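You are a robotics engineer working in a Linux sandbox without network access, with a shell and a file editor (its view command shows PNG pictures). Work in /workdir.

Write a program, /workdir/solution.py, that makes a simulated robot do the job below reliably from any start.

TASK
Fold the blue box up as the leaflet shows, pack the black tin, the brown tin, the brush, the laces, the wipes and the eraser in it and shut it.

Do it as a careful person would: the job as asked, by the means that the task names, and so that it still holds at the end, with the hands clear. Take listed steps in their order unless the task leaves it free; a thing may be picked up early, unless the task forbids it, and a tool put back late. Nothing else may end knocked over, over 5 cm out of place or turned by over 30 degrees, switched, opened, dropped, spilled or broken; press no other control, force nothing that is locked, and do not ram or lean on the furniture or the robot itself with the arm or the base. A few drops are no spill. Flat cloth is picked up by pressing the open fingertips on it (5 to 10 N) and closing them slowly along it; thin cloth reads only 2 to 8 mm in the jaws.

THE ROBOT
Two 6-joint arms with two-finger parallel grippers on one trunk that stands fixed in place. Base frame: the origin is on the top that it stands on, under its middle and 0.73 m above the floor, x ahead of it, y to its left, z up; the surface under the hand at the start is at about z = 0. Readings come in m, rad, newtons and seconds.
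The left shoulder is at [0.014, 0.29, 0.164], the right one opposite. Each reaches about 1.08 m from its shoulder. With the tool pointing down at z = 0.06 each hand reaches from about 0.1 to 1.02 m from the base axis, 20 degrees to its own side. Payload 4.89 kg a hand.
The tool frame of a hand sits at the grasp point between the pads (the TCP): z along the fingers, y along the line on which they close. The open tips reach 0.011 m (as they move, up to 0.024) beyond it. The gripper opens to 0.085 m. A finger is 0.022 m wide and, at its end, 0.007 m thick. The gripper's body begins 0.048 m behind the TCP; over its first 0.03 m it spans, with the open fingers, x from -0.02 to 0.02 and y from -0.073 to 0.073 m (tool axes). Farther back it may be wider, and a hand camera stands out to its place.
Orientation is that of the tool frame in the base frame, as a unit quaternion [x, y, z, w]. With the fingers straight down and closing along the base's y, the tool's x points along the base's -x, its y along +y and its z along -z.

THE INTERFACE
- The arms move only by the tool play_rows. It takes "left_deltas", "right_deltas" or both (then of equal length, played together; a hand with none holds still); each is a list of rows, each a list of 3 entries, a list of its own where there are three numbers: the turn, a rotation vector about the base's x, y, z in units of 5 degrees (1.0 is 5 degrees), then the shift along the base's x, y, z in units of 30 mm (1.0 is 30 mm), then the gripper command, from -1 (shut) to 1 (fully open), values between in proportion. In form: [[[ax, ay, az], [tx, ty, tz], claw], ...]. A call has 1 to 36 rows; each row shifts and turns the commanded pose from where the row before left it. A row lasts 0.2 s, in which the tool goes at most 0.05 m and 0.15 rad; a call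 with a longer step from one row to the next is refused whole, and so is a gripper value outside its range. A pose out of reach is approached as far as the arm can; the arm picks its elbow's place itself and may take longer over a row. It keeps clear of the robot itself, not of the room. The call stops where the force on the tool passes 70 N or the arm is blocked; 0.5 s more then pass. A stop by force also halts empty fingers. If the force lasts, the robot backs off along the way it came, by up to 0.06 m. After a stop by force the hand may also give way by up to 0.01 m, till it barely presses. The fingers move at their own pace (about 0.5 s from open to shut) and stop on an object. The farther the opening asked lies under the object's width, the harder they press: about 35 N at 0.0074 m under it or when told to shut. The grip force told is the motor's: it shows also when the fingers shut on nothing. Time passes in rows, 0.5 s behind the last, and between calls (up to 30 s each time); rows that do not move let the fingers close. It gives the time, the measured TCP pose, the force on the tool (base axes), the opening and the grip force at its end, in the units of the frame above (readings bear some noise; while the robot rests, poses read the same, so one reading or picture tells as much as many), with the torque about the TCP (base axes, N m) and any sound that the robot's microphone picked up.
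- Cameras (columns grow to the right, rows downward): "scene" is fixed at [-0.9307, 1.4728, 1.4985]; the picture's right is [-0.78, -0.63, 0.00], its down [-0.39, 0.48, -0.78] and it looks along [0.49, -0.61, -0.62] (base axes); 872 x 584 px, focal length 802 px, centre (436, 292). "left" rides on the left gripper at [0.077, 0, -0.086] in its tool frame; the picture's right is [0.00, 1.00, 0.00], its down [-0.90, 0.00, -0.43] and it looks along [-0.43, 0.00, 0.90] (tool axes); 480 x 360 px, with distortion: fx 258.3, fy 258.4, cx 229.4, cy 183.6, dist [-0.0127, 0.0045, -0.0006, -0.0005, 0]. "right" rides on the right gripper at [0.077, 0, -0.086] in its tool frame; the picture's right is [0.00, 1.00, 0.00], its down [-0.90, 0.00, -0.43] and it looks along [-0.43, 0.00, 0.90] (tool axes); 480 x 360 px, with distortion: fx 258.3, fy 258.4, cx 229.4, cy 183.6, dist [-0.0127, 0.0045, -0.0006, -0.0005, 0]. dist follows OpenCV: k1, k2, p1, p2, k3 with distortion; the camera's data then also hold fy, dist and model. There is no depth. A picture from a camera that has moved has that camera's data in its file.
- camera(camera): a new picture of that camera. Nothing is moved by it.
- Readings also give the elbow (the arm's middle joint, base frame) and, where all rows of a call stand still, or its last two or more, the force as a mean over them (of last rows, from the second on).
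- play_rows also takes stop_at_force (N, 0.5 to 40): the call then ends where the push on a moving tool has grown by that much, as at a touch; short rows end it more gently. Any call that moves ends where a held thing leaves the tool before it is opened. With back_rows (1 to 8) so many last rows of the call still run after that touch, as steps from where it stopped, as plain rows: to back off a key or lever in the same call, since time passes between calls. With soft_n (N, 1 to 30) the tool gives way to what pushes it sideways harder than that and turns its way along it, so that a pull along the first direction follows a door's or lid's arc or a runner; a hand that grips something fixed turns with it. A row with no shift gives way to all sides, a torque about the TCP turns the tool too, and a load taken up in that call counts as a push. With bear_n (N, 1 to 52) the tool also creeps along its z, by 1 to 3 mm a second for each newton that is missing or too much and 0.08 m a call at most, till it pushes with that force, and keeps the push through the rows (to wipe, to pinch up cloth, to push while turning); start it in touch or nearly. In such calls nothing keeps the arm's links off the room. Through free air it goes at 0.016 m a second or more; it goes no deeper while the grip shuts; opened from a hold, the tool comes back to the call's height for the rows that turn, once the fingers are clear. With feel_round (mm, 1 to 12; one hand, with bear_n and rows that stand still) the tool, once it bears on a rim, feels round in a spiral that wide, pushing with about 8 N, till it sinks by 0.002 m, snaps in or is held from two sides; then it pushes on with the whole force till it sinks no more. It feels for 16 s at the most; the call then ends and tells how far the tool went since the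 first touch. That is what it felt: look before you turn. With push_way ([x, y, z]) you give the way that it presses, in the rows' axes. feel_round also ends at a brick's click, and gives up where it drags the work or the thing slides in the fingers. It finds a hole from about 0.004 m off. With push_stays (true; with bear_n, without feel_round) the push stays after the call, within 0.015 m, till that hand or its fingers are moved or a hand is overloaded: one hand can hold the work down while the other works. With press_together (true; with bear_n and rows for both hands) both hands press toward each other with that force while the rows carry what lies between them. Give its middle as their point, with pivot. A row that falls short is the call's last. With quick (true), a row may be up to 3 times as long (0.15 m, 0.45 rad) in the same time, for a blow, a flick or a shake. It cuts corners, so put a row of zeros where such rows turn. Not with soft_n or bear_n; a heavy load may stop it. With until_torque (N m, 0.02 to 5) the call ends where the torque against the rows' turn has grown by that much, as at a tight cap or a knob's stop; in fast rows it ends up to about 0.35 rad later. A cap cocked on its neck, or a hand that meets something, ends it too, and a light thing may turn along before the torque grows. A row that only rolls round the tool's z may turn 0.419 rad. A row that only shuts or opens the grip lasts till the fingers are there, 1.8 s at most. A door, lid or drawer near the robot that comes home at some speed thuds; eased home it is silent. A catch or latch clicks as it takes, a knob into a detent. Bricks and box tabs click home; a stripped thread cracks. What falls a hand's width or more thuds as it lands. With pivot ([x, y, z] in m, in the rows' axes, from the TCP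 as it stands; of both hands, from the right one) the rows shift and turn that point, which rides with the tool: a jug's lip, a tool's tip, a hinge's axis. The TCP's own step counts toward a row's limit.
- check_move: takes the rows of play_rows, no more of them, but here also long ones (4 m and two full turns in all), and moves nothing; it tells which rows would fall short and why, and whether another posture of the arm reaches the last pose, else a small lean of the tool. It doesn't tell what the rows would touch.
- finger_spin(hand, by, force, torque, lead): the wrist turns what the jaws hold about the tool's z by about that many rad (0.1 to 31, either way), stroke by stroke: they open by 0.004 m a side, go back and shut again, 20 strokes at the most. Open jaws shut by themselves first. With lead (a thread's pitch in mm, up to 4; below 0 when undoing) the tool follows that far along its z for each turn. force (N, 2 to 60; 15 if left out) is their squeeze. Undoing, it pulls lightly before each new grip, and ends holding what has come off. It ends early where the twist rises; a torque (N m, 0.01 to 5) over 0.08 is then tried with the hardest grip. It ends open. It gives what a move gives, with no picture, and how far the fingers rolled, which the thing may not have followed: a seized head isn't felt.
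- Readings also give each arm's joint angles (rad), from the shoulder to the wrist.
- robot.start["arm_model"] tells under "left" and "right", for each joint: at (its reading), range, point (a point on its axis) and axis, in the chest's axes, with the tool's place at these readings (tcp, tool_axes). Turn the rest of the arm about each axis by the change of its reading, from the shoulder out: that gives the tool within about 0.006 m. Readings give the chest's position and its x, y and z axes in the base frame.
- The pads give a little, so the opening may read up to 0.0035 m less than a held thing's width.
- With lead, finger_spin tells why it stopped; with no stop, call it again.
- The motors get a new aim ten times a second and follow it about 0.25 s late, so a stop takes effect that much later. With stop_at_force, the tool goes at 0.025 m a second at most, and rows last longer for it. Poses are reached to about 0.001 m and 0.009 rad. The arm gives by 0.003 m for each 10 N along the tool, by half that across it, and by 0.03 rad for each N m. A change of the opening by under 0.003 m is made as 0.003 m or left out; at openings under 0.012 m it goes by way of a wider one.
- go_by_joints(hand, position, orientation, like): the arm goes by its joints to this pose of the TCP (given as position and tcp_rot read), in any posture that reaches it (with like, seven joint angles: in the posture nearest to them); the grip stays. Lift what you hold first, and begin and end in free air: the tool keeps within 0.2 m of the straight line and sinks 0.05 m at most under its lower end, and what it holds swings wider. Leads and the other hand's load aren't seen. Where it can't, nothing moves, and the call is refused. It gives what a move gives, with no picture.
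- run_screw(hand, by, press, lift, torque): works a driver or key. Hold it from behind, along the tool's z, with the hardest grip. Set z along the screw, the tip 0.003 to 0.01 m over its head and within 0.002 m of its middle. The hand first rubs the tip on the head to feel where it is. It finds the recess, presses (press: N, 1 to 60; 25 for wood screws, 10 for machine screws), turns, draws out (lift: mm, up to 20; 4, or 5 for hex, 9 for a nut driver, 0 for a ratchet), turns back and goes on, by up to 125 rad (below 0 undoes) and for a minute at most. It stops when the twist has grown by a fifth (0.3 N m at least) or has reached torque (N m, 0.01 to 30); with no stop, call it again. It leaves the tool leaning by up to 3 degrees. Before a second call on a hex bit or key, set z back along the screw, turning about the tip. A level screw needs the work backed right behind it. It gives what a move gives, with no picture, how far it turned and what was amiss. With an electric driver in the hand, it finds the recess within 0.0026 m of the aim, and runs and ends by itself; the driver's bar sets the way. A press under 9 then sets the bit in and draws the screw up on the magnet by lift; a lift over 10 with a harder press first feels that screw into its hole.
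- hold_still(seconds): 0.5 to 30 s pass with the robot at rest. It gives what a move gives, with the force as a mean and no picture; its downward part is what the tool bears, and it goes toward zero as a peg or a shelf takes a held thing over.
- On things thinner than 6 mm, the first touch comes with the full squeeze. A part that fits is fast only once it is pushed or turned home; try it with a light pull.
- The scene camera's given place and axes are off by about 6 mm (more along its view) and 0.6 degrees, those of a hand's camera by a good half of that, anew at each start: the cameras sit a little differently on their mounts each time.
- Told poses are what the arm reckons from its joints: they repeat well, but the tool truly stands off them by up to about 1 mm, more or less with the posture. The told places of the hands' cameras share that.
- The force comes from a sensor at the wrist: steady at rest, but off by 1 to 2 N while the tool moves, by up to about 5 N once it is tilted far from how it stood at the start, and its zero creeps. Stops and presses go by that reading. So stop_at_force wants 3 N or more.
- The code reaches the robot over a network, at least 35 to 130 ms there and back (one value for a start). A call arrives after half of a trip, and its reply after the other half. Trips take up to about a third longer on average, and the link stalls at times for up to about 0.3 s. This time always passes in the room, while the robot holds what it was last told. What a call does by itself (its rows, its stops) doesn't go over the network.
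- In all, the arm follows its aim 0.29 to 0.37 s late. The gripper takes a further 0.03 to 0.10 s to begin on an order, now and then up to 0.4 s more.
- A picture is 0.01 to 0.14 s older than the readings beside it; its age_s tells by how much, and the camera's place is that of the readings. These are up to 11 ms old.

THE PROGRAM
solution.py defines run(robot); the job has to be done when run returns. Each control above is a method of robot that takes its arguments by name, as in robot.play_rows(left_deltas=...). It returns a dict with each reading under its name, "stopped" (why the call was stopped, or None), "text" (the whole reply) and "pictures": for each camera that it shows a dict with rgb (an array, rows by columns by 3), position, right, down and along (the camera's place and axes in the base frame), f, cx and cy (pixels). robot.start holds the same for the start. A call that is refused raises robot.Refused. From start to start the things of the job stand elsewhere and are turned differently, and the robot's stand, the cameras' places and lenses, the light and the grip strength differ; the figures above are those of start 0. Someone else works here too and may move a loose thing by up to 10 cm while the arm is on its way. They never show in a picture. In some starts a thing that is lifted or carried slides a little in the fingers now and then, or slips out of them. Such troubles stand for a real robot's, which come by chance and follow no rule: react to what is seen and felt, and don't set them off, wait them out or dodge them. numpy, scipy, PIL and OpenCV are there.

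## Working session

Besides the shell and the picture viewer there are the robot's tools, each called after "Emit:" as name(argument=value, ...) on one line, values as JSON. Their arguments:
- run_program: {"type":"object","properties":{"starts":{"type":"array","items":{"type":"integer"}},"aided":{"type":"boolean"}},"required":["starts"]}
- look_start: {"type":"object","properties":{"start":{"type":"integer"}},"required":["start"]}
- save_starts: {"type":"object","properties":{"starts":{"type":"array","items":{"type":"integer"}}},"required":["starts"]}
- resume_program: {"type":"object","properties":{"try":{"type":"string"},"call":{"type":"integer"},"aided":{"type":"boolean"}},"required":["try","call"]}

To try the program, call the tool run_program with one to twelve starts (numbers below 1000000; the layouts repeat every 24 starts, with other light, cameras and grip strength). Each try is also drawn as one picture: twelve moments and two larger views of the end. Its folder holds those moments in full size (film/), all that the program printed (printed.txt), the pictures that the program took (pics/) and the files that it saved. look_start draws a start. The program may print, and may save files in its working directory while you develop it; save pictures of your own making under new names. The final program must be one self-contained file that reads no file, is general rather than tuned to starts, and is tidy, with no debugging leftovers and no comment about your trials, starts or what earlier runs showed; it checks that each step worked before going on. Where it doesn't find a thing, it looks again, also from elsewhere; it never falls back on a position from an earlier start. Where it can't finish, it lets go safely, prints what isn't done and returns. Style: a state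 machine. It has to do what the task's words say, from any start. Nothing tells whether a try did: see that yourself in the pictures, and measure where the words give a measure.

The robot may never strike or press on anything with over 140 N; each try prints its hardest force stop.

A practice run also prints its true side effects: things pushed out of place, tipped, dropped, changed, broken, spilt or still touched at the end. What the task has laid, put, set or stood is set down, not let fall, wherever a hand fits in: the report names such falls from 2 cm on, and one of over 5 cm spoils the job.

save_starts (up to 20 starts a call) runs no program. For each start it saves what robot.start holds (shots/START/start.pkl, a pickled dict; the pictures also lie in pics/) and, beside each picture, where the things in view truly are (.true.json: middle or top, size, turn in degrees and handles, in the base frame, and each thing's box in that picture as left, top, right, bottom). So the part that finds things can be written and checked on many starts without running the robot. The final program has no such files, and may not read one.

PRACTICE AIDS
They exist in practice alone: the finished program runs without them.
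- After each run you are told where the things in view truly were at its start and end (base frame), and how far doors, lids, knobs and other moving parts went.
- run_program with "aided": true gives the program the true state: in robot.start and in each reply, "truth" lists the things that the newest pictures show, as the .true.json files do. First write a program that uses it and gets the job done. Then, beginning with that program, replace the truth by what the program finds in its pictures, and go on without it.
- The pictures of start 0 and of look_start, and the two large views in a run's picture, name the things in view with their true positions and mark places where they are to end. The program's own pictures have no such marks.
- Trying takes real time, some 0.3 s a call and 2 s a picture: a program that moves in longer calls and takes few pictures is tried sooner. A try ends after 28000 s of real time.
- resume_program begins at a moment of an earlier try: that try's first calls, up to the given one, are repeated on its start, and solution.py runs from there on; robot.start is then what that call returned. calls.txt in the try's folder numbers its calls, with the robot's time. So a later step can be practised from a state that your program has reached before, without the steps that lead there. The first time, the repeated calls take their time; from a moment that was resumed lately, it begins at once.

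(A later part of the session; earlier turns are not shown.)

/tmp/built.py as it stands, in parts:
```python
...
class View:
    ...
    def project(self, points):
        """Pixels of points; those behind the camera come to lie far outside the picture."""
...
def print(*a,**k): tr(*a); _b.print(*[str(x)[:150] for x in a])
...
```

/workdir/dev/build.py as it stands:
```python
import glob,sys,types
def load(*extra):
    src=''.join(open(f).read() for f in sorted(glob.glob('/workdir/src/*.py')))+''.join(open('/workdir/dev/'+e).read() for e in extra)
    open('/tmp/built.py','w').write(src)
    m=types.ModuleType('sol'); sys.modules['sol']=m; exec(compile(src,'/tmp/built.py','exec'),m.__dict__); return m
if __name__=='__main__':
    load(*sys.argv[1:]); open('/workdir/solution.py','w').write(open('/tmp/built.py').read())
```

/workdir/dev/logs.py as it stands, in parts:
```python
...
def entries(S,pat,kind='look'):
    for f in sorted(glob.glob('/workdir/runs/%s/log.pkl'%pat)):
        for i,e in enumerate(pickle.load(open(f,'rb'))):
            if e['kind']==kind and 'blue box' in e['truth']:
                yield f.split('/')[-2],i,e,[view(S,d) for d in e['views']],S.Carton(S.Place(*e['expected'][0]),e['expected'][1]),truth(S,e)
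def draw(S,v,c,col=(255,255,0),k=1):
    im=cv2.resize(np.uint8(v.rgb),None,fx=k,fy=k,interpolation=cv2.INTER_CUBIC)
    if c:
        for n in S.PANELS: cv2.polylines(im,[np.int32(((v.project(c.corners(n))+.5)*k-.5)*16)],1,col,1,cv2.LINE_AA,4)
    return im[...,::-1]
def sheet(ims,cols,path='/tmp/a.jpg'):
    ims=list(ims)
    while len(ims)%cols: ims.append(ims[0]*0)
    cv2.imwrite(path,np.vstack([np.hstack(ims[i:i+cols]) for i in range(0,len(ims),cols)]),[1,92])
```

```bash
cd /workdir && for s in 1 12; do echo "== $s"; grep -n -A22 "^fold (near side)" runs/070_start$s/trace.txt | grep -v "travel" | cut -c1-220; done; echo; grep -h -B1 "    angle" runs/070_start*/trace.txt | grep -v "^--" | paste - - | awk '{print}' | sed 's/  */ /g' | cut -c1-200 | head -5; cat dev/dbg.py | sed -n 1,54p
```

```text
== 1
81:fold (near side): stopped in row 7 (left hand): the force on the tool passed its limit at 70 N (the readings are from after the stop); the commanded pose is now the measured one
82-[105 t195] recover near side
83-   106 let_go_al  B*(287 116 4.1 y172 l9 w60) d(-0.0 0.0 0.0) F(-0 0 5) w59.2 
84-   107 let_go_al 8 A(90 142 140.0 y-8 l2 w0) d(0.2 0.6 0.1) F(-0 1 0) w0.0 B*(287 116 4.1 y172 l9 w60) d(0.0 0.0 0.0) F(-1 -0 5) w59.2 
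85-   108 let_go_al 10 B(291 116 140.0 y172 l9 w60) d(0.5 -0.0 -0.6) F(1 1 0) w59.2 
90-    look 227,123,-7.8 share 0.71 err(-12.6 0.7 0.2) | -172.0 0 LS:78.9 RS:12.5
91-    angle near side 66.0
96-    look 232,123,-8.6 share 0.66 err(-8.0 0.8 -0.6) | -172.0 0 LS:78.9 RS:12.5
99-    see laces score 0.70 off(-0.4 -0.7 -0.5) err(-0.6 -0.2 -0.8)
101-    see eraser score 0.90 off(0.0 0.0 0.0) err(0.1 -0.4 -0.2)
103-    see brush score 0.59 off(-0.4 -0.4 -0.5) err(-0.2 -0.3 -1.1)
== 12
121:fold (near side): stopped in row 7 (right hand): the force on the tool passed its limit at 70 N (the readings are from after the stop); the commanded pose is now the measured one
122-[151 t300] recover near side
123-   152 let_go_al  B*(214 178 4.1 y189 l9 w60) d(0.1 -0.1 0.0) F(-0 0 4) w60.0 
124-   153 let_go_al 8 A(18 143 140.0 y10 l1 w0) d(-0.2 -0.3 0.2) F(0 -0 -0) w0.0 B*(214 177 4.1 y189 l9 w60) d(0.1 0.0 0.0) F(-1 -0 4) w60.0 
125-   154 let_go_al 10 B(219 178 140.0 y189 l9 w60) d(0.0 -0.1 -1.2) F(0 0 1) w60.0 
130-    look 147,221,9.2 share 0.73 err(-10.6 -3.2 -0.8) | 10.0 0 LS:13.3 RS:78.7
131-    angle near side 64.0
136-    look 151,220,9.0 share 0.78 err(-7.0 -4.1 -1.0) | 10.0 0 LS:13.3 RS:78.7
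138-    see black tin score 0.89 off(0.0 0.5 0.0) err(-0.3 -0.2 0.0)
140-    see brown tin score 0.84 off(-0.8 0.2 0.0) err(-0.4 0.0 0.0)
142-    see brush score 0.56 off(-1.3 0.0 0.0) err(-0.9 -0.3 -0.5)

 look 232,121,-7.8 share 1.00 err(0.1 -0.6 0.2) | -172.0 0 LS:79.1	 angle far side 82.0
 look 227,123,-7.8 share 0.71 err(-12.6 0.7 0.2) | -172.0 0 LS:78.9 RS:12.5	 angle near side 66.0
 look 226,123,-7.8 share 0.72 err(-14.6 0.2 0.2) | -172.0 0 LS:78.9 RS:12.5	 angle near side 68.0
 look 163,229,-22.9 share 0.97 err(0.5 1.4 0.1) | -23.0 0 FW:0.9 IW:54.7 WT:4.5	 angle inner wall 58.0
 look 174,165,8.8 share 1.00 err(-0.3 0.3 -0.2) | 9.0 0 IW:54.7 RBE:-0.6 RFE:-0.6 RS:79.3 WT:4.4	 angle far side 82.0

# ---------------------------------------------------------------- dev helpers
import pickle
np.set_printoptions(precision=4,suppress=True,linewidth=200)
SHORT={'front wall':'FW','back wall':'BW','wall top':'WT','inner wall':'IW','lid':'LID','lid flap':'FLAP','left lid wing':'LW','right lid wing':'RW'}
def things(rig,reply=None):
    t=(reply or rig.reply).get('truth') or []
    rig.T=getattr(rig,'T',{})
    t=[x for x in t if x['name']!='leaflet' or abs(x['centre'][1])<.6]
    for x in t: rig.T[x['name']]=x
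    return {x['name']:x for x in t}
def snap(rig,*cams,save=None):
    T={}
    for c in cams or ('scene',):
        c=rig.side.get(c,c); r=rig.robot.camera(camera=c); T.update(things(rig,r))
        if save: pickle.dump((dict(r['pictures'][c]),r.get('truth')),open(save+'_'+c+'.pkl','wb'))
    return T
def angs(T):
    b=T.get('blue box')
    return ('box %s %s %s '%(b['centre'],b['yaw'],b['tilt']) if b else '')+' '.join('%s:%g'%(SHORT.get(n[9:],''.join(k[0] for k in n[9:].split()).upper()),t['now']) for n,t in sorted(T.items()) if 'now' in t and n.startswith('blue') and abs(t['now'])>0.5)
def see(rig,*cams): print('   ',angs(snap(rig,*cams)))
def truebox(rig):
    b=rig.T['blue box']; m=rig.mirror[1,1]
    return Place(b['centre'][0],b['centre'][1]*m,wrap(b['yaw'] if m>0 else 180-b['yaw']))
def show(rig,box,tag,hands='AB'):
    snd=[l for l in rig.reply['text'].split('\n') if 'sound' in l or 'click' in l or 'hear' in l or 'short' in l]
    print(tag,*['%s %s F%s w%.4f'%(h,np.round(box.local(rig.measured(h).point)*1000,1),np.round(turn(-box.yaw)@rig.force(h),1),rig.opening(h)) for h in hands],snd or '','|',angs(things(rig)))

TN={}
def trueitems(rig):
    m=rig.mirror[1,1]; out={}
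    for n in KINDS:
        t=rig.T.get(TN.get(n,n))
        if t: out[n]=Place(t['centre'][0],t['centre'][1]*m,0.0 if 'tin' in n else wrap(t['yaw']*m,180))
    return out
def trueleaflet(rig):
    t=rig.T.get('leaflet'); m=rig.mirror[1,1]
    if not t: return None
    p=Place(t['centre'][0],t['centre'][1]*m,wrap((t['yaw']+90)*m)); q=p.at(-0.0965,0)
    return Place(q[0],q[1],p.yaw)
def why(room,moments):
    best=(9,)
    for i,poses in enumerate(moments):
        bodies=[]
        for hand,pose in poses.items():
            f=hand_balls(pose); arm,reach=arm_balls(hand,pose); bodies.append(np.concatenate([f,arm]))
            balls=np.concatenate([f,arm[3:]]); up=f[f[:,3]>.01]
            a=robot_distance(balls[:,:3])-balls[:,3]; b=room.distance(balls[:,:3])-balls[:,3]
            for n,g in (('reach',reach),('robot%d'%a.argmin(),a.min()),('room%d'%b.argmin(),b.min()),('table',(up[:,2]-up[:,3]).min()),('own arm',ball_gap(f,arm[:8])),('guard',own_gap(np.concatenate([f,arm[16:]]),arm[0,:3]))):
                best=min(best,(round(float(g),4),hand,n,i,len(moments)))
        if len(bodies)==2:
            a,b=bodies; d=np.linalg.norm(a[:,None,:3]-b[None,:,:3],axis=2)-a[:,None,3]-b[None,:,3]-.008
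            best=min(best,(round(float(d.min()),4),'AB',str(tuple(int(k) for k in np.unravel_index(d.argmin(),d.shape))),i,len(moments)))
    return best
```

```bash
cd /workdir && cat src/e_sight.py
```

```text
# ---------------------------------------------------------------------------------------------
# Sight, with the two hand cameras.

LEAST_SHOWN = {"red": 0.45, "green": 0.45, "white": 0.55, "metal": 0.25, "wood": 0.38}
COLOURS = list(LEAST_SHOWN)
TINS = ("black tin", "brown tin")


def robot_balls(aim, hand):
    """Balls that cover what a hand's camera can see of the robot."""
    pose = aim[hand]
    half = pose.width / 2
    finger = [(s * (half + 0.006), h, 0.0135) for s in (-1, 1) for h in (0.001, 0.01, 0.02, 0.032, 0.044)]
    finger += [(s * (a * half + b), h, r) for s in (-1, 1) for a, b, h, r in (
        (0.9, 0.018, 0.052, 0.018), (0.7, 0.032, 0.064, 0.019), (0.5, 0.043, 0.075, 0.02), (0.3, 0.052, 0.087, 0.022),
        (0.3, 0.016, 0.07, 0.02))]
    own = [(*(pose.tcp + pose.axes @ (0, y, pose.lever[2] - h)), r) for y, h, r in finger]
    fixed = [(ARM_BASE[0], s * ARM_BASE[1], z, r) for s in (-1, 1)
             for z, r in ((0.0, 0.079), (0.04, 0.075), (0.1, 0.07), (0.16, 0.07))]
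    fixed += [(0, 0, 0.02, 0.056), (0, 0, 0.06, 0.04)] + [(x, 0, 0.1, 0.036) for x in np.arange(-0.11, 0.06, 0.027)]
    fixed += [(0, 0, z, 0.021) for z in np.arange(0.12, 0.5, 0.025)]
    arms = [arm_balls(h, aim[h])[0] + (0, 0, 0, 0.017) for h in "AB"]
    return np.concatenate([own, fixed, hand_balls(aim[other(hand)]), arms[0][:16], arms[1][:16],
                           arms["AB".index(other(hand))][16:]])


class View:
    """A picture, and the place that it was taken from.

    mount is the camera's error on its mount: a shift (m) and a turn (degrees) in its own axes.
    """

    def __init__(self, picture, mirror, hand, mount, balls):
        self.hand, self.mount = hand, mount
        self.rgb = cv2.GaussianBlur(np.asarray(picture["rgb"], np.float32), (0, 0), 0.6)
        self.position = mirror @ picture["position"]
        self.axes = mirror @ np.array([picture["right"], picture["down"], picture["along"]]).T
        self.focal = np.array([picture["f"], picture.get("fy", picture["f"])])
        self.centre = np.array([picture["cx"], picture["cy"]])
        self.dist = picture.get("dist", np.zeros(5))
        self.clear = self.unhidden(balls)

    def unhidden(self, balls):
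        rows, columns = self.rgb.shape[:2]
        pixels = np.stack(np.meshgrid(np.arange(1, columns, 3), np.arange(1, rows, 3)), axis=-1)
        rays = np.concatenate([(pixels - self.centre) / self.focal, np.ones((*pixels.shape[:2], 1))], axis=-1)
        rays /= np.linalg.norm(rays, axis=-1, keepdims=True)
        centres = (balls[:, :3] - self.position) @ self.axes
        tangents = np.sqrt(np.maximum((centres ** 2).sum(axis=1) - balls[:, 3] ** 2, 1e-9))
        clear = (rays @ centres.T < tangents).all(axis=-1).astype(np.float32)
        clear = cv2.resize(clear, (columns, rows), interpolation=cv2.INTER_NEAREST)
        return cv2.erode(clear, np.ones((5, 5)), borderValue=0)

    def past(self, carton):
        """The same view, without what the box's walls hide of things on the table."""
        view = copy.copy(self)
        view.clear = self.clear.copy()
        for name in PANELS:
            corners = carton.corners(name)
            if corners[:, 2].max() > 0.03:
                pixels = self.project(np.maximum(corners, (-1.0, -1.0, 0.03)))
                cv2.fillPoly(view.clear, [np.int32(np.round(pixels))], 0.0)
        return view

    def project(self, points):
        """Pixels of points; those behind the camera come to lie far outside the picture."""
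        local = ((points - self.position) @ self.axes - self.mount[:3]) @ rotation(self.mount[3:])
        depth = np.maximum(local[..., 2], 1e-3)
        x, y = local[..., 0] / depth, local[..., 1] / depth
        k1, k2, p1, p2, k3 = self.dist
        r2 = np.minimum(x * x + y * y, 1.6)
        gain = 1 + r2 * (k1 + r2 * (k2 + r2 * k3))
        near = r2 < 1.6
        u = x * gain + near * (2 * p1 * x * y + p2 * (r2 + 2 * x * x))
        v = y * gain + near * (2 * p2 * x * y + p1 * (r2 + 2 * y * y))
        return np.clip(np.stack([u, v], axis=-1) * self.focal + self.centre, -2e4, 2e4)

    def cast(self, points, z=0.0):
        """Where points seem to lie on a level plane."""
        rays = points - self.position
        return self.position + rays * ((z - self.position[2]) / np.minimum(rays[..., 2:], -0.02))

    @cached_property
    def colours(self):
        """For each colour that matters, how much each pixel has it, from 0 to 1."""
        red, green, blue = cv2.split(self.rgb)
        warm, purple = contrast(red, blue), contrast(red, green) + contrast(blue, green)
        found = {"blue": ramp(-warm, 0.08, 0.2) * ramp(contrast(blue, green), 0.03, 0.09),
                 "red": ramp(purple, 0.05, 0.13) * ramp(warm, 0.05, 0.12), "green": ramp(-purple, 0.16, 0.24)}
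        plain = (1 - found["blue"]) * (1 - found["red"]) * (1 - found["green"])
        found["white"] = plain * ramp(-warm, -0.19, -0.13) * ramp(green, 90, 140)
        found["wood"] = plain * ramp(warm, 0.06, 0.16) * ramp(green, 50, 80)
        found["metal"] = plain
        return found

    @cached_property
    def slopes(self):
        return edge_tensor(self.rgb)


def contrast(a, b):
    return (a - b) / (a + b + 12)


def edge_tensor(rgb):
    """How fast the colour changes at each pixel: the squares along columns and rows, and their product."""
    tone = np.sqrt(rgb + 10)
    du, dv = (cv2.Sobel(tone, -1, *way, scale=1 / 8) for way in ((1, 0), (0, 1)))
    return np.stack([(du * du).sum(axis=-1), (dv * dv).sum(axis=-1), (du * dv).sum(axis=-1)], axis=-1)


def ramp(value, low, high):
    return np.clip((value - low) / (high - low), 0, 1).astype(np.float32)


def sample(image, pixels):
    """An image's values at pixels (any shape with a last axis of two); 0 outside."""
    grid = np.asarray(pixels, np.float32)
    values = cv2.remap(image, grid if grid.ndim == 3 else grid[:, None], None, cv2.INTER_LINEAR)
    return values if grid.ndim == 3 else values[:, 0]


class Grid:
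    """Square cells over a part of the table: x down the rows, y along the columns."""

    def __init__(self, low, high, cell):
        self.low, self.cell = np.array(low), cell
        self.xy = np.stack(np.meshgrid(*(np.arange(a, b, cell) for a, b in zip(low, high)), indexing="ij"), axis=-1)

    def points(self, z):
        return np.concatenate([self.xy, np.full((*self.xy.shape[:2], 1), z)], axis=-1)

    def cells(self, points):
        """The columns and rows of points."""
        return (points[..., 1::-1] - self.low[::-1]) / self.cell

    def stamp(self, polygons, radius):
        """A square image, of a radius in m, of polygons given about its middle."""
        half = math.ceil(radius / self.cell)
        image = np.zeros((2 * half + 1, 2 * half + 1), np.uint8)
        for polygon in polygons:
            cv2.fillPoly(image, [np.int32(np.round((np.array(polygon)[:, 1::-1] / self.cell + half) * 16))], 1, shift=4)
        return image.astype(np.float32)

    def peak(self, score):
        index = np.unravel_index(np.argmax(score), score.shape)
        return float(score[index]), self.xy[index]


def match(image, stamp):
    return cv2.filter2D(image, -1, stamp, borderType=cv2.BORDER_CONSTANT)


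def find_carton(views, carton, turns, reach):
    """Roughly where the box lies, within a reach of the given one and turned by one of the turns."""
    middle = np.array([carton.place.x, carton.place.y])
    grid = Grid(middle - reach - 0.42, middle + reach + 0.42, 0.006)
    signs = []
    for view in views:
        pixels = view.project(grid.points(CARD))
        signs.append((2 * sample(view.colours["blue"], pixels) - 1) * sample(view.clear, pixels))
    within = np.abs(grid.xy - middle).max(axis=-1) <= reach
    best = (-np.inf, None)
    for by in turns:
        turned = carton.moved(replace(carton.place, yaw=carton.place.yaw + by))
        score = 0.0
        for view, sign in zip(views, signs):
            shape = grid.stamp([view.cast(turned.corners(name), CARD)[:, :2] - middle for name in PANELS], 0.42)
            score = score + match(sign, 2 * shape - cv2.dilate(shape, np.ones((9, 9))))
        value, (x, y) = grid.peak(np.where(within, score, -np.inf))
        best = max(best, (value, Place(x, y, turned.place.yaw)), key=lambda pair: pair[0])
    return carton.moved(best[1])


def silhouette(view, carton):
    """An image of the card's faces as a camera should see them, and each panel's face height."""
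    image = np.zeros(view.clear.shape, np.uint8)
    faces = {}
    for name, (axes, origin) in carton.frames.items():
        faces[name] = CARD if (view.position - origin) @ axes[:, 2] > 0 else 0.0
        for z in {faces[name], CARD / 2}:
            cv2.fillPoly(image, [np.int32(np.round(view.project(carton.corners(name, z)) * 16))], 1, shift=4)
    return image.astype(np.float32), faces


def outline_marks(name, spacing=0.005):
    """Points along a panel's outline in its flat coordinates, and the outward normals there."""
    outline = np.array(PANELS[name].outline)
    following = np.roll(outline, -1, axis=0)
    sense = np.sign((outline[:, 0] * following[:, 1] - outline[:, 1] * following[:, 0]).sum())
    marks = []
    for a, b in zip(outline, following):
        length = np.linalg.norm(b - a)
        if length > 0.012:
            normal = sense * np.array([b[1] - a[1], a[0] - b[0]]) / length
            marks += [(*(a + (b - a) * t / length), *normal)
                      for t in np.linspace(0.004, length - 0.004, round(length / spacing))]
    return np.array(marks)


MARKS = {name: outline_marks(name) for name in PANELS}


def mark_pixels(view, carton, faces, shift=(0.0, 0.0)):
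    """Pixels of all outline marks, shifted along their normals and their tangents."""
    points = []
    for name, marks in MARKS.items():
        axes, origin = carton.frames[name]
        flat = marks[:, :2] + shift[0] * marks[:, 2:] + shift[1] * marks[:, :1:-1] * (-1, 1)
        points.append(np.c_[flat, np.full(len(flat), faces[name])] @ axes.T + origin)
    return view.project(np.concatenate(points))


def mark_lines(view, carton, faces):
    """Pixels of all outline marks, and the outline's outward normals there."""
    pixels = mark_pixels(view, carton, faces)
    tangents = mark_pixels(view, carton, faces, (0.0, 0.001)) - pixels
    normals = tangents[:, ::-1] * (1, -1) / (np.linalg.norm(tangents, axis=1, keepdims=True) + 1e-9)
    inward = ((mark_pixels(view, carton, faces, (0.001, 0.0)) - pixels) * normals).sum(axis=1) < 0
    return pixels, np.where(inward[:, None], -normals, normals)


def card_edges(view, carton, search):
    """Where the card's edge is seen, within search pixels of the marks on its silhouette.

    Gives the panels' faces, and for the marks: which were looked for, which were found, the edge's
    pixels and its normals.
    """
    image, faces = silhouette(view, carton)
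    pixels, normals = mark_lines(view, carton, faces)
    offsets = np.arange(-search - 3, search + 3.1, 0.5)
    lines = pixels[:, None] + offsets[:, None] * normals[:, None]
    model = sample(image, lines)
    sought = ((sample(view.clear, lines).min(axis=1) > 0.5) & (model[:, (offsets > 2.4) & (offsets < 6)].max(axis=1) < 0.5)
              & (model[:, (offsets < -0.9) & (offsets > -4)].min(axis=1) > 0.5))
    tint, blue = sample(view.rgb[..., 2] - view.rgb[..., 0], lines), sample(view.colours["blue"], lines)
    fall = tint[:, 4:-8] - tint[:, 8:-4]
    edge = (blue[:, 2:-10] > 0.6) & (blue[:, 10:-2] < 0.3)
    at = np.clip(np.argmax(fall * edge / (1 + np.abs(offsets[6:-6]) / (2 * search)), axis=1), 1, fall.shape[1] - 2)
    every = np.arange(len(at))
    before, top, after = fall[every, at - 1], fall[every, at], fall[every, at + 1]
    fine = np.clip(0.5 * (before - after) / np.minimum(before - 2 * top + after, -1e-3), -1, 1)
    found = sought & edge[every, at] & (top > 12)
    return faces, sought, found, pixels + (offsets[6 + at] + 0.5 * fine)[:, None] * normals, normals


def fit_carton(views, carton, loose=(), calibrate=False):
    """Fit the box's place, the loose panels' angles and, if asked, the cameras' mounts to the views.

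    Gives the box and the share of its outline that is seen where it should be.
    """
    mounts = list({view.hand: view.mount for view in views}.values()) if calibrate else []
    start = np.r_[carton.place.x, carton.place.y, carton.place.yaw, [carton.angle(name) for name in loose],
                  *mounts]
    spread = np.r_[0.03, 0.03, 10.0, [3.0] * len(loose), ([0.003] * 3 + [0.35] * 3) * len(mounts)]

    def apply(values):
        for mount, part in zip(mounts, values[3 + len(loose):].reshape(-1, 6)):
            mount[:] = part
        return carton.moved(Place(*values[:3])).bent(dict(zip(loose, values[3:])))

    values = start.copy()
    for search in (12, 8, 5, 3, 3):
        edges = [card_edges(view, apply(values), search) for view in views]

        def misses(trial):
            model = apply(trial)
            return np.concatenate([((mark_pixels(view, model, faces) - seen) * normals).sum(axis=1)[found]
                                   for view, (faces, _, found, seen, normals) in zip(views, edges)])

        miss = misses(values)
        slopes = np.array([(misses(values + 0.01 * row) - miss) / 0.01 for row in np.diag(spread)]).T
        step = np.zeros(len(values))
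        for scale in np.geomspace(search, max(0.5, search / 6), 5):
            weights = 0.5 / (1 + ((miss + slopes @ step) / scale) ** 2) ** 2
            step = -np.linalg.solve(slopes.T * weights @ slopes + np.eye(len(values)),
                                    slopes.T * weights @ miss + (values - start) / spread)
        values = values + step * spread
    fitting = (np.abs(misses(values)) < 1.5).sum()
    return apply(values), fitting / max(40, sum(sought.sum() for _, sought, *_ in edges))


def panel_angle(views, carton, name):
    """How far a panel is turned up: the angle at which its edges show best and the box covers what is blue."""
    chosen = np.concatenate([np.full(len(marks), panel == name) for panel, marks in MARKS.items()])
    middles = dict.fromkeys(PANELS, CARD / 2)

    def fitness(angle):
        model, seen, sought, wrong = carton.bent({name: angle}), 0.0, 20.0, 0.0
        for view in views:
            pixels, normals = (part[chosen] for part in mark_lines(view, model, middles))
            lines = pixels[:, None] + np.array([-3.5, -0.8, 0.0, 0.8, 3.5])[:, None] * normals[:, None]
            blue, clear = sample(view.colours["blue"], lines), sample(view.clear, lines).min(axis=1) > 0.5
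            seen += (clear * np.maximum(blue[:, ::4].max(axis=1) - blue[:, 1:4].min(axis=1), 0)).sum()
            sought += clear.sum()
            wrong += (view.clear * np.abs(silhouette(view, model)[0] - view.colours["blue"])).sum()
        return seen / sought - wrong / 1500

    angles = np.arange(-8.0, 121.0, 2.0)
    return float(angles[2 + np.argmax(np.convolve([fitness(angle) for angle in angles], (1, 2, 3, 2, 1), "valid"))])


class TopView:
    """The views blended on the plane of the items' tops: edges by direction, and colours."""

    def __init__(self, views, grid):
        self.grid = grid
        seen, edges, colours = 0.0, 0.0, {}
        for view in views:
            pixels = view.project(grid.points(0.02))
            clear = cv2.erode(sample(view.clear, pixels), np.ones((3, 3)))
            yy, xx, xy = cv2.split(edge_tensor(cv2.GaussianBlur(sample(view.rgb, pixels), (0, 0), 0.7)))
            edges = edges + np.array([xx - yy, 2 * xy]) * clear / (xx + yy + 0.12)
            seen = seen + clear
            for name, image in view.colours.items():
                colours[name] = colours.get(name, 0.0) + sample(image, pixels) * clear
        self.edges = np.float32(edges / np.maximum(seen + 0.3, 1.3) * 1.3)
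        self.colours = {name: image / np.maximum(seen, 0.5) for name, image in colours.items()}

    def guesses(self, kind, allowed, count=3):
        """The likeliest places of an item among the allowed cells."""
        grid, (points, normals) = self.grid, kind.marks
        radius = kind.length / 2 + 0.008
        turns = [0] if kind.round else range(-90, 90, 6)
        scores = []
        for yaw in turns:
            outline, ways = points @ turn(yaw).T, normals @ turn(yaw).T
            inside = grid.stamp([0.85 * outline], radius)
            stamps = np.zeros((2, *inside.shape), np.float32)
            rows, columns = np.round(outline[:, :2].T / grid.cell).astype(int) + len(inside) // 2
            np.add.at(stamps, (0, rows, columns), ways[:, 0] ** 2 - ways[:, 1] ** 2)
            np.add.at(stamps, (1, rows, columns), 2 * ways[:, 0] * ways[:, 1])
            edge = sum(map(match, self.edges, stamps)) / len(points)
            scores.append(edge * match(self.colours[kind.colour], inside / inside.sum()))
        score, places = np.max(scores, axis=0) * allowed, []
        for _ in range(count):
            index = np.unravel_index(np.argmax(score), score.shape)
            places.append(Place(*grid.xy[index], turns[np.argmax([s[index] for s in scores])]))
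            score = score * (np.linalg.norm(grid.xy - grid.xy[index], axis=-1) > 0.008)
        return places


def item_edges(view, kind, places):
    """How clearly the marks of an item's outline show at each place (rows of x, y, yaw), and which are in view."""
    points, normals = kind.marks
    turns = np.array([turn(yaw) for yaw in places[:, 2]])
    points = np.einsum("pij,mj->pmi", turns, points) + (places * (1, 1, 0) + UP * kind.height)[:, None]
    normals = np.einsum("pij,mj->pmi", turns, normals)
    seen = sample(view.clear, view.project(points)) > 0.5
    if kind.round:
        ring, inner, outer = (np.sqrt(sample(view.rgb, view.project(points + by * normals)).mean(axis=-1) + 10)
                              for by in (0.0, -0.0025, 0.0025))
        return seen * np.maximum(ring - (inner + outer) / 2, 0), seen

    def across(marks):
        pixels = view.project(marks)
        u, v = np.moveaxis(view.project(marks + 0.001 * np.cross(UP, normals)) - pixels, -1, 0)
        uu, vv, uv = np.moveaxis(sample(view.slopes, pixels), -1, 0)
        return np.sqrt(np.abs(v * v * uu + u * u * vv - 2 * u * v * uv) / (u * u + v * v + 1e-9))

    facing = ((view.position - points) * normals).sum(axis=-1) > 0
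    return seen * (across(points) + 0.5 * facing * across(points * (1, 1, 0))), seen


def fit_item(views, kind, place):
    """Fit an item's place to the views. Gives the place, and how well its outline shows there, from 0 to 1."""
    best = np.array([place.x, place.y, place.yaw])
    spins = [0] if kind.round else [0, -1, 1]
    pattern = np.array(list(itertools.product((0, -1, 1, -2, 2), (0, -1, 1, -2, 2), spins)), float)
    for size in (0.0015, 0.0007, 0.0004):
        places = best + pattern * (size, size, size * 1500)
        strength, seen = np.array([item_edges(view, kind, places) for view in views]).swapaxes(0, 1)
        index = np.argmax((strength / (strength + 1.5)).sum(axis=(0, 2)))
        best = places[index]
    shown = (strength / (strength + 0.3)).sum(axis=0)[index] / np.maximum(seen.sum(axis=0)[index], 1)
    return Place(*best), float(np.sort(shown)[:len(shown) // 2].mean())


def rated(views, top, kind, guess):
    """How well an item's outline and colour show near a guess, and the place that fits best."""
    place, shown = fit_item(views, kind, guess)
    inside = place.at(0, 0) + 0.7 * kind.marks[0] @ turn(place.yaw).T
    colour = sample(top.colours[kind.colour], top.grid.cells(inside)).mean()
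    return shown * min(1.0, colour / 0.75), place


def warmth(views, place):
    """How brown a tin's label is, in the view with the least glare."""
    kind, most = KINDS[TINS[0]], -1.0
    points = place.at(0.0, 0.0, kind.height) + np.concatenate([part * kind.marks[0] for part in (0.3, 0.55, 0.75)])
    for view in views:
        pixels = view.project(points)
        if sample(view.clear, pixels).min() > 0.5:
            red, _, blue = np.median(sample(view.rgb, pixels), axis=0)
            most = max(most, contrast(red, blue))
    return most


def find_items(views, room, names, low, high, strictness=1.0):
    """The places of those named items that are seen between two corners, clear of the room's other things."""
    views = [view.past(room.carton) for view in views]
    grid = Grid(np.subtract(low, 0.05), np.add(high, 0.05), 0.0025)
    top = TopView(views, grid)
    within = ((grid.xy > low) & (grid.xy < high)).all(axis=-1)
    others = {name: place for name, place in room.items.items() if name not in names}
    found = {}
    for name in sorted(names, key=lambda name: COLOURS.index(KINDS[name].colour)):
        kind = KINDS[name]
        free = Room(room.leaflet, None, {**others, **found}).distance(grid.points(0.01).reshape(-1, 3)) > 0.01
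        guesses = top.guesses(kind, within & free.reshape(within.shape))
        score, place = max((rated(views, top, kind, guess) for guess in guesses), key=lambda fit: fit[0])
        if score > strictness * LEAST_SHOWN[kind.colour]:
            found[name] = place
    if set(TINS) <= set(names):
        tins = sorted((found.pop(name) for name in TINS if name in found), key=partial(warmth, views))
        lone_brown = len(tins) == 1 and warmth(views, tins[0]) > 0.165
        found.update(zip(TINS[::-1] if lone_brown else TINS, tins))
    return found


def find_leaflet(views):
    """The leaflet's place, by the white line of its foot; None where there is none."""
    grid = Grid((-0.35, -0.45), (0.7, 0.7), 0.003)
    paper, seen = 0.0, 0.0
    for view in views:
        pixels = view.project(grid.points(0.0))
        paper = paper + sample(view.colours["white"] * view.clear, pixels)
        seen = seen + sample(view.clear, pixels)
    paper = (2 * paper - seen) / np.maximum(seen, 1.0)
    best = (0.3, None)
    for yaw in itertools.chain(range(-30, 31), range(150, 211)):
        def strip(near, half):
            return grid.stamp([np.array([(near, -half, 0), (0.008, -half, 0), (0.008, half, 0), (near, half, 0)])
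                               @ turn(yaw).T], 0.25)
        foot, about = strip(0.0015, LEAFLET_HALF), strip(-0.008, LEAFLET_HALF + 0.025)
        behind = (grid.xy[..., 0] < 0.1) == (yaw > 90)
        value, (x, y) = grid.peak(match(paper, (2 * foot - about) / about.sum()) * behind)
        best = max(best, (value, Place(x, y, yaw)), key=lambda pair: pair[0])
    return best[1]
```

```bash
cd /workdir && grep -n -B12 -A12 "^pack (brush)" runs/070_start18/trace.txt | cut -c1-220; grep -n "wide" runs/070_start18/trace.txt | cut -c1-300; grep -n -A14 "park brush" runs/070_start18/trace.txt | cut -c1-200 | head -70
```

```text
451-   563 put 3 B(259 -125 13.0 y90 l0 w57) d(0.5 -0.0 -0.3) F(-0 1 0) w57.7 
452-   564 put 5 B(259 -125 88.0 y90 l0 w57) d(0.0 -0.4 -0.1) F(-1 1 -0) w57.7 
453-    see brown tin score 0.89 off(0.0 -0.4 0.0) err(-1.0 1.1 0.0)
454-[565 t1001] pack brush
455-   567 travel 10 B(425 -327 89.6 y89 l0 w56) d(-0.1 -0.8 0.0) F(-1 1 0) w57.7 
456-    see brush score 0.62 off(0.0 -1.5 0.5) err(-1.0 1.0 -0.6)
457-   570 take 2 B(425 -329 44.6 y89 l0 w56) d(0.1 0.3 0.0) F(-0 0 0) w57.7 
458-   571 take 7 B(425 -329 14.6 y89 l0 w56) d(0.3 0.1 0.1) F(-0 1 0) w57.7 
459-   572 take 3 B(425 -329 10.3 y89 l0 w20) d(0.3 0.1 0.3) F(0 1 1) w31.9 
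460-   573 take 2 B(425 -329 50.3 y89 l0 w20) d(-0.1 0.2 -0.4) F(-0 1 0) w30.8 
461-   575 travel 15 B(179 -123 83.3 y-0 l0 w20) d(246.2 -205.9 -24.9) F(-0 1 0) w20.4 
462-      ! right joints allow a turn about the tool's z of: [4.712, -1.222] / stopped in row 1 (right hand): the held thing left the tool; the commanded pose is now the measured one
463:pack (brush): stopped in row 1 (right hand): the held thing left the tool; the commanded pose is now the measured one
464-[575 t1011] recover brush
465-   576 let_go_al  
466-   577 let_go_al 7 B(425 -329 140.0 y90 l0 w20) d(-0.4 0.2 -0.1) F(-0 1 0) w20.4 
467-   579 travel 8 B(280 -290 200.0 y90 l0 w20) d(-0.2 -0.3 -0.3) F(-0 1 0) w20.4 
468-   581 travel 12 A(220 -19 278.4 y-90 l10 w0) d(-0.6 0.4 -0.2) F(-0 0 -1) w0.0 
469-   584 travel 12 A(270 310 240.0 y-90 l0 w0) d(0.8 0.3 0.3) F(-0 0 -0) w0.0 
470-   586 travel 10 B(219 -69 278.4 y90 l10 w0) d(0.0 0.7 -0.8) F(-1 1 0) w0.0 
471-    look 220,-89,-0.5 share 0.89 err(-0.4 1.2 -0.5) | 0.0 0 FW:89.5 IW:90.2 LBE:89.1 LFE:89.6 LW:92.6 LS:89.6 FLAP:57.4 RBE:84.9 RFE:89.6 RW:91.5 RS:89.6 WT:89.1
472-   589 travel 18 B(275 -401 148.4 y10 l10 w0) d(0.4 0.4 1.0) F(0 1 -0) w0.0 
473-    see laces score 0.75 off(1.5 -0.4 0.0) err(0.5 1.9 -0.6)
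474-   592 travel 7 B(399 -358 148.4 y10 l10 w0) d(-0.2 -0.0 -0.5) F(-0 1 0) w0.0 
475-    see eraser score 0.91 off(0.7 0.0 0.0) err(0.9 2.3 -0.2)
494:    wide ['brush'] [0.2  0.2  0.21] {}
525:    wide ['brush'] [0.17 0.18 0.14] {}
556:    wide ['brush'] [0.19 0.19 0.26] {}
587:    wide ['brush'] [0.19 0.2  0.2 ] {}
```

View /workdir/runs/070_start18/film.png

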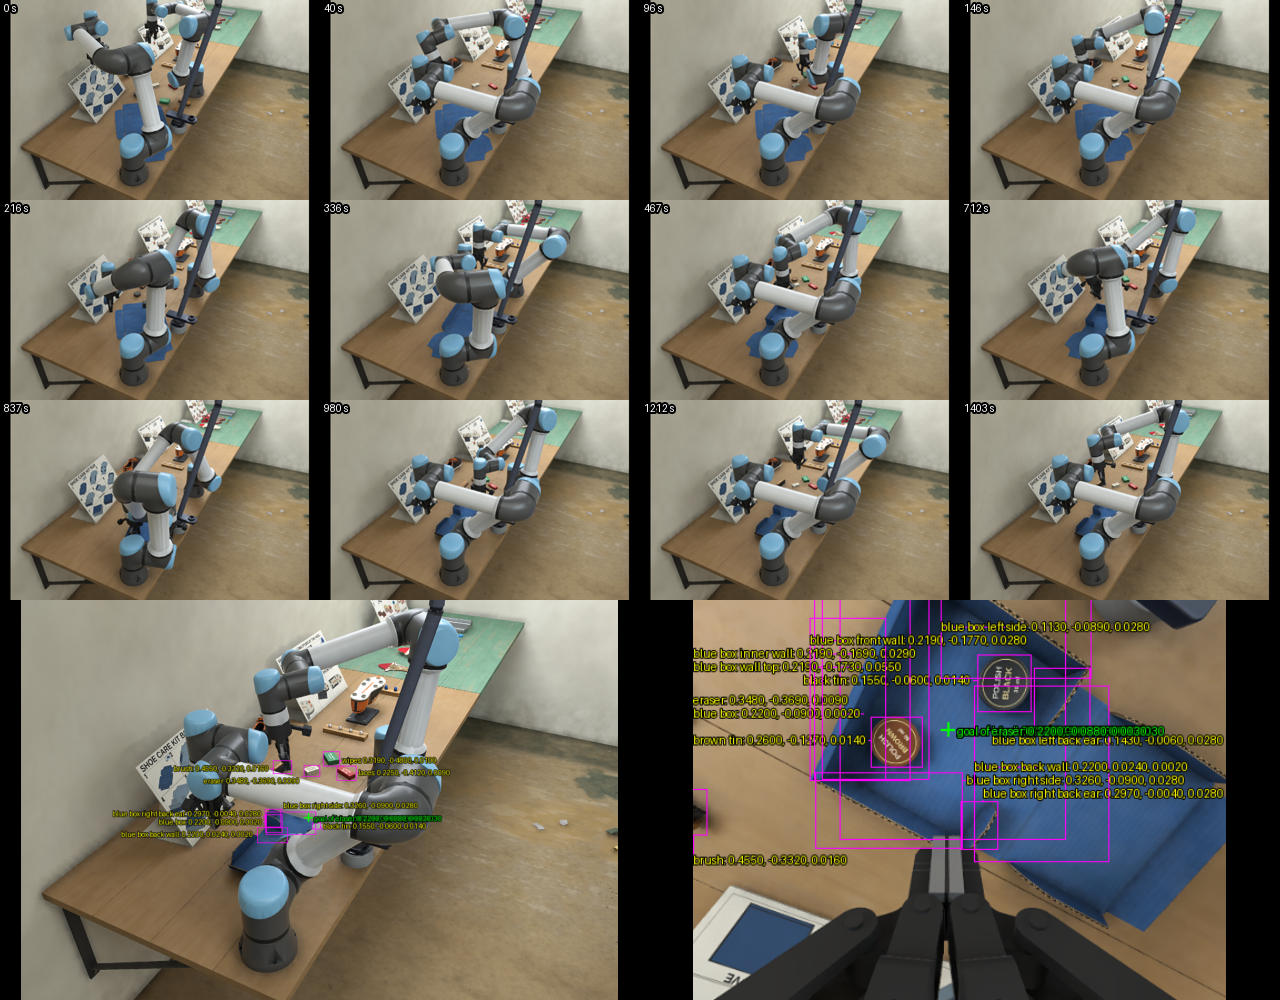

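```bash
cd /workdir && grep -n -B16 -A12 "^park (laces): the laces is not" runs/070_start19/trace.txt | cut -c1-200; echo ======; grep -n -B8 -A3 "^park (\|^pack (\|^check (" runs/070_start3/trace.txt | cut -c1-200
```

```text
110-   141 nudge 4 B(211 -309 64.0 y-152 l30 w0) d(0.6 -0.3 -0.8) F(-2 -1 -1) w0.0 
111-   143 travel 33 B(256 -264 148.4 y50 l10 w0) d(0.6 0.4 -1.3) F(-0 -1 -0) w0.0 
112-    see laces score 0.72 off(-4.3 -2.8 -0.5) err(0.8 -1.0 0.3)
113-[144 t276] park inner wall
114-   146 travel 19 B(196 -265 68.6 y117 l42 w54) d(-0.9 -0.5 0.5) F(-1 -1 2) w54.1 
115-    see laces score 0.70 off(0.4 0.6 0.0) err(1.2 -0.4 0.3)
116-   149 take 2 B(210 -291 35.1 y117 l42 w54) d(0.7 0.5 0.1) F(-1 -0 2) w54.1 
117-   150 take 7 B(220 -309 12.8 y117 l42 w54) d(-0.3 0.4 0.2) F(-2 -1 2) w54.1 
118-   151 take 3 B(221 -311 10.0 y117 l42 w18) d(-0.3 0.5 0.3) F(-2 -1 2) w29.1 
119-   152 take 2 B(221 -311 50.0 y117 l42 w18) d(-0.7 0.0 0.4) F(-1 -1 0) w29.1 
120-   154 travel 36 B(241 -476 50.0 y-45 l42 w18) d(-0.5 0.4 0.0) F(2 -1 -3) w29.1 
121-   155 put 9 B(241 -476 10.0 y-45 l42 w18) d(0.7 -0.0 0.4) F(2 -2 -0) w29.1 
122-      ! right joints allow a turn about the tool's z of: [3.142, -2.967] / stopped in row 9 (right hand): the force on the tool changed by as much as was asked; the commanded pose now lies on the 
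123-   156 put 3 B(242 -476 11.2 y-45 l42 w35) d(0.0 0.0 0.0) F(2 -2 -2) w35.2 
124-   157 put 5 B(242 -476 86.2 y-45 l42 w35) d(-0.2 0.4 0.0) F(2 -1 -3) w35.2 
125-    see laces score 0.31 None None
126:park (laces): the laces is not seen where it was set down
127-[158 t303] recover laces
128-   159 let_go_al  
129-   160 let_go_al 6 B(256 -490 140.0 y-45 l42 w35) d(-0.6 0.4 0.2) F(2 -2 -2) w35.2 
130-   162 travel 27 B(280 -290 200.0 y90 l0 w35) d(-0.9 -0.4 0.4) F(0 -1 0) w35.2 
131-   164 travel 10 A(70 162 268.3 y-61 l24 w0) d(-0.1 0.2 -0.2) F(0 1 -0) w0.0 
132-   167 travel 10 A(270 310 240.0 y-90 l0 w0) d(-0.2 -0.3 0.4) F(0 0 0) w0.0 
133-   169 travel 17 B(136 164 295.7 y119 l4 w0) d(-0.6 1.0 -0.2) F(1 -2 0) w0.0 
134-    look 71,211,28.4 share 1.00 err(-0.1 -0.3 0.4) | 28.0 0 
135-   172 travel 22 B(417 -397 148.4 y10 l10 w0) d(0.1 -0.8 0.2) F(0 -1 1) w0.0 
136-    see black tin score 0.86 off(-1.0 0.2 0.0) err(0.1 -0.8 0.0)
137-   175 travel 6 B(462 -322 148.4 y10 l10 w0) d(0.1 0.3 -0.1) F(0 -2 -0) w0.0 
138-    see brown tin score 0.83 off(-0.3 0.2 0.0) err(0.2 -0.4 0.0)
======
27-   43 put 5 B(365 -405 85.0 y-0 l0 w57) d(0.2 -0.0 0.0) F(-1 0 -0) w57.3 
28-    see black tin score 0.92 off(0.3 0.6 0.0) err(-0.7 0.6 0.0)
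29-[44 t102] park far side
30-   46 travel 11 B(239 -119 89.6 y18 l0 w56) d(0.8 0.0 0.2) F(-0 0 0) w57.3 
31-    see brush score 0.66 off(-0.5 0.0 -0.6) err(-0.9 0.5 -0.6)
32-   49 take 2 B(238 -119 44.6 y17 l0 w56) d(-0.3 0.0 0.0) F(0 0 0) w57.3 
33-   50 take 7 B(238 -119 14.6 y17 l0 w56) d(0.4 0.3 8.4) F(-2 -0 2) w55.6 
34-      ! right joints allow a turn about the tool's z of: [2.618, -3.316] / stopped in row 7 (right hand): the force on the tool changed by as much as was asked; the commanded pose now lies on the r
35:park (brush): stopped in row 7 (right hand): the force on the tool changed by as much as was asked; the commanded pose now lies on the row's line, as far along as the tool got
36-[50 t111] recover brush
37-   51 let_go_al  
38-   52 let_go_al 8 B(238 -118 140.0 y18 l0 w56) d(-0.5 -0.6 -1.0) F(-0 1 -1) w55.2 
--
52-   76 travel 9 B(76 -185 148.4 y50 l10 w0) d(-0.0 -0.1 -0.3) F(0 0 -0) w0.0 
53-    see brown tin score 0.88 off(0.5 0.4 0.0) err(0.3 1.0 0.0)
54-   79 travel 13 B(399 -365 148.4 y50 l10 w0) d(0.5 -0.5 0.1) F(-1 0 -0) w0.0 
55-    see black tin score 0.89 off(0.2 0.0 0.0) err(-0.5 0.6 0.0)
56-[80 t150] plan brush
57-[80 t150] park far side
58-   82 travel 13 B(203 -100 89.6 y20 l0 w56) d(-0.6 0.1 0.0) F(0 -0 0) w56.4 
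59-    see brush score 0.64 off(-15.8 -5.4 -0.6) err(-0.4 1.0 0.2)
60:park (brush): the brush seems to have moved
61-[83 t182] recover brush
62-   84 let_go_al  
63-   85 let_go_al 5 B(203 -100 140.0 y20 l0 w56) d(-0.3 0.0 0.1) F(-0 0 -0) w56.4 
--
126-   166 put 8 B(290 -540 5.5 y0 l0 w18) d(-0.1 0.9 32.3) F(0 -0 0) w30.0 
127-      ! right joints allow a turn about the tool's z of: [4.014, -1.92] / stopped in row 4 (right hand): the force on the tool changed by as much as was asked; the commanded pose now lies on the r
128-   167 carry 2 B(290 -539 100.0 y1 l0 w18) d(-0.4 0.4 -0.5) F(1 1 -2) w30.0 
129-   169 travel 16 B(340 -83 45.5 y56 l0 w18) d(-0.3 0.3 0.3) F(1 -0 -0) w30.0 
130-   170 put 9 B(340 -83 5.5 y56 l0 w18) d(0.3 0.5 -0.4) F(0 0 0) w30.0 
131-   171 put 3 B(340 -83 6.5 y56 l0 w35) d(0.3 0.5 -0.4) F(0 0 0) w34.9 
132-   172 put 5 B(340 -83 81.5 y56 l0 w35) d(-0.4 0.3 -0.3) F(0 0 -2) w34.9 
133-    see eraser score 0.91 off(-0.6 0.8 0.6) err(-0.5 0.4 0.2)
134:park (eraser): something lies under the eraser
135-[173 t341] recover eraser
136-   174 let_go_al  
137-   175 let_go_al 5 B(340 -83 140.0 y56 l0 w35) d(0.4 -0.4 0.2) F(0 -0 -1) w34.9 
--
165-      ! right joints allow a turn about the tool's z of: [4.014, -1.92] / stopped in row 4 (right hand): the force on the tool changed by as much as was asked; the commanded pose now lies on the r
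166-   215 carry 2 B(291 -540 100.0 y0 l0 w18) d(0.1 0.0 -0.5) F(0 0 -2) w30.0 
167-   217 travel 16 B(340 -83 45.5 y56 l0 w18) d(-0.6 0.7 0.3) F(0 -0 -0) w30.0 
168-   218 put 9 B(340 -83 5.5 y56 l0 w18) d(0.3 -0.8 3.3) F(0 -0 1) w30.0 
169-      ! right joints allow a turn about the tool's z of: [3.316, -2.618] / stopped in row 9 (right hand): the force on the tool changed by as much as was asked; the commanded pose now lies on the 
170-   219 put 3 B(340 -83 9.8 y56 l0 w35) d(-0.0 -0.1 -0.0) F(0 0 -0) w34.9 
171-   220 put 5 B(340 -83 84.8 y56 l0 w35) d(-0.4 -0.2 0.2) F(0 0 -1) w34.9 
172-    see eraser score 0.91 off(-1.0 -1.3 0.0) err(-0.5 0.1 0.2)
173:park (eraser): something lies under the eraser
174-[221 t426] recover eraser
175-   222 let_go_al  
176-   223 let_go_al 5 B(339 -83 140.0 y56 l0 w35) d(0.1 0.1 -0.4) F(0 -0 -1) w34.9 
--
265-      ! right joints allow a turn about the tool's z of: [5.411, -0.698] / stopped in row 3 (right hand): the held thing left the tool; the commanded pose is now the measured one
266-   335 lift_off 1 B(249 144 100.0 y190 l10 w60) d(0.2 -0.5 -0.5) F(-0 1 -1) w59.2 
267-   337 travel 19 B(280 -290 200.0 y90 l0 w60) d(0.5 -1.0 -1.0) F(-0 1 -1) w59.2 
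268-   339 travel 18 A(188 203 208.4 y-80 l10 w0) d(-0.9 0.2 0.3) F(1 -0 -1) w0.0 
269-   342 travel 14 A(360 440 330.0 y-45 l0 w0) d(0.2 -0.0 0.5) F(0 -0 0) w0.0 
270-   344 travel 15 B(196 156 208.4 y100 l10 w0) d(0.0 -0.1 0.6) F(0 -1 -1) w0.0 
271-    look 204,137,10.1 share 0.62 err(-0.6 0.5 0.1) | 10.0 0 LS:12.7 RBE:-1.1 RFE:-1.1 RS:80
272-    angle near side 10.0
273:check (near side): the fold has not stayed
274-[345 t678] recover near side
275-   346 let_go_al  
276-   348 travel 15 B(280 -290 200.0 y90 l0 w0) d(0.8 0.4 -0.7) F(-0 1 -1) w0.0 
--
643-   811 travel 9 A(220 123 208.4 y-90 l10 w0) d(-0.0 -0.0 -0.4) F(1 0 -0) w0.0 
644-   814 travel 8 A(270 310 240.0 y-90 l0 w0) d(-0.2 -0.2 0.6) F(-0 -1 0) w0.0 
645-   816 travel 9 B(220 -68 208.4 y90 l10 w0) d(0.3 -0.6 -0.5) F(-1 0 -1) w0.0 
646-    look 219,-89,-0.2 share 0.85 err(0.3 0.8 -0.2) | 0.0 0 FW:89.5 IW:90.4 LBE:87.9 LFE:89.6 LW:91.5 LS:89.6 FLAP:58.3 RBE:85 RFE:89.6 RW:94.2 RS:89.6 WT:88.9
647-    angle flap 62.0
648-[817 t1542] pack black tin
649-   819 travel 19 B(365 -405 90.3 y0 l0 w76) d(0.2 -0.5 0.3) F(-1 1 0) w76.4 
650-    see black tin score 0.14 None None
651:pack (black tin): the black tin seems to have moved
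652-[820 t1548] recover black tin
653-   821 let_go_al  
654-   822 let_go_al 4 B(365 -405 140.0 y0 l0 w76) d(0.0 0.1 -0.3) F(-0 1 -1) w76.4 
```

```bash
cd /workdir && cat dev/logs.py dev/mont.py; ls runs/070_start18/pics | tail -5; ls runs/070_start18/pics | wc -l; du -sh runs; df -h . | tail -1
```

```text
import pickle,glob,numpy as np,cv2
NAMES={'far side':'S','near side':'S'}
def view(S,d):
    v=S.View.__new__(S.View); v.__dict__.update(d); v.rgb=np.float32(d['rgb']); v.clear=np.float32(d['clear']); v.mount=d['mount'].copy(); return v
def truth(S,e):
    T=e['truth']; m=-1. if e['mirrored'] else 1.; b=T['blue box']
    place=S.Place(b['centre'][0],b['centre'][1]*m,S.wrap(b['yaw'] if m>0 else 180-b['yaw']))
    far,near=('left','right') if e['mirrored'] else ('right','left')
    A={}
    for n in S.PANELS:
        k='blue box '+n.replace('far',far).replace('near',near).replace('wing','lid wing').replace('flap','lid flap')
        if k in T and 'now' in T[k]: A[n]=T[k]['now']
    return S.Carton(place,A)
def entries(S,pat,kind='look'):
    for f in sorted(glob.glob('/workdir/runs/%s/log.pkl'%pat)):
        for i,e in enumerate(pickle.load(open(f,'rb'))):
            if e['kind']==kind and 'blue box' in e['truth']:
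                yield f.split('/')[-2],i,e,[view(S,d) for d in e['views']],S.Carton(S.Place(*e['expected'][0]),e['expected'][1]),truth(S,e)
def draw(S,v,c,col=(255,255,0),k=1):
    im=cv2.resize(np.uint8(v.rgb),None,fx=k,fy=k,interpolation=cv2.INTER_CUBIC)
    if c:
        for n in S.PANELS: cv2.polylines(im,[np.int32(((v.project(c.corners(n))+.5)*k-.5)*16)],1,col,1,cv2.LINE_AA,4)
    return im[...,::-1]
def sheet(ims,cols,path='/tmp/a.jpg'):
    ims=list(ims)
    while len(ims)%cols: ims.append(ims[0]*0)
    cv2.imwrite(path,np.vstack([np.hstack(ims[i:i+cols]) for i in range(0,len(ims),cols)]),[1,92])
import sys,glob,cv2,numpy as np
# usage: mont.py run [pattern] [cols] [scale] [first:last]
run=glob.glob('/workdir/runs/%s*'%sys.argv[1])[0]
pat=sys.argv[2] if len(sys.argv)>2 else '*'
cols=int(sys.argv[3]) if len(sys.argv)>3 else 3
sc=float(sys.argv[4]) if len(sys.argv)>4 else 1
fs=[f for f in sorted(glob.glob(run+'/pics/%s.png'%pat),key=lambda f:int(f.split('/')[-1].split('_')[0])) if '/000_' not in f]
if len(sys.argv)>5: fs=eval('fs[%s]'%sys.argv[5])
W,H=int(480*sc),int(360*sc); ims=[]
for f in fs:
    im=cv2.imread(f)
    if im.shape[1]>480: im=im[:,47:-47]
    im=cv2.resize(im,(W,H),interpolation=cv2.INTER_AREA if im.shape[1]>W else cv2.INTER_CUBIC); cv2.putText(im,f.split('/')[-1][:-4],(4,16),0,0.55,(0,0,255),2); ims.append(im)
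while len(ims)%cols: ims.append(np.zeros((H,W,3),'u1'))
cv2.imwrite('/tmp/a.jpg',np.vstack([np.hstack(ims[i:i+cols]) for i in range(0,len(ims),cols)]),[1,90])
886_right.png
889_right.json
889_right.png
892_right.json
892_right.png
316
2.2G	runs
/dev/vda        252G  3.6G   78G   5% /
```

```bash
cd /workdir && cat > /tmp/w1.py <<'E'
import sys; sys.path.insert(0,'/workdir/dev')
import build,logs,pickle,numpy as np,cv2
S=build.load('dbg.py')
ims=[]
def crop(v,p,k=3,r=60):
    px=v.project(np.array([p]))[0]; im=logs.draw(S,v,None,k=1)
    M=np.float32([[k,0,-k*(px[0]-r)],[0,k,-k*(px[1]-r)]]); return cv2.warpAffine(np.ascontiguousarray(im),M,(2*r*k,2*r*k),flags=cv2.INTER_CUBIC)
for run,i,e,vs,exp,tr in logs.entries(S,'070_start18','miss brush'):
    ims.append(crop(vs[0],(0.455,-0.332,0.016),2,80)); print(e['truth']['brush'])
for run,i,e,vs,exp,tr in logs.entries(S,'070_start18','search'):
    for v in vs:
        px=v.project(np.array([(0.455,-0.332,0.016)]))[0]
        if 30<px[0]<450 and 30<px[1]<330 and len(ims)<6: ims.append(crop(v,(0.455,-0.332,0.016),4,40))
for run,i,e,vs,exp,tr in logs.entries(S,'070_start19','miss laces'): ims.append(crop(vs[0],(0.241,-0.476,0.01),1,160))
for run,i,e,vs,exp,tr in logs.entries(S,'070_start3','miss black tin'): ims.append(crop(vs[0],(0.365,-0.405,0.01),1,160)); print(e['truth']['black tin'])
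logs.sheet(ims,4)
E
python /tmp/w1.py
```

```text
{'name': 'black tin', 'centre': [0.366, -0.405, 0.011], 'size': [0.052, 0.052, 0.021], 'yaw': 137.0, 'tilt': 0, 'foot_top_z': [0.0, 0.021]}
```

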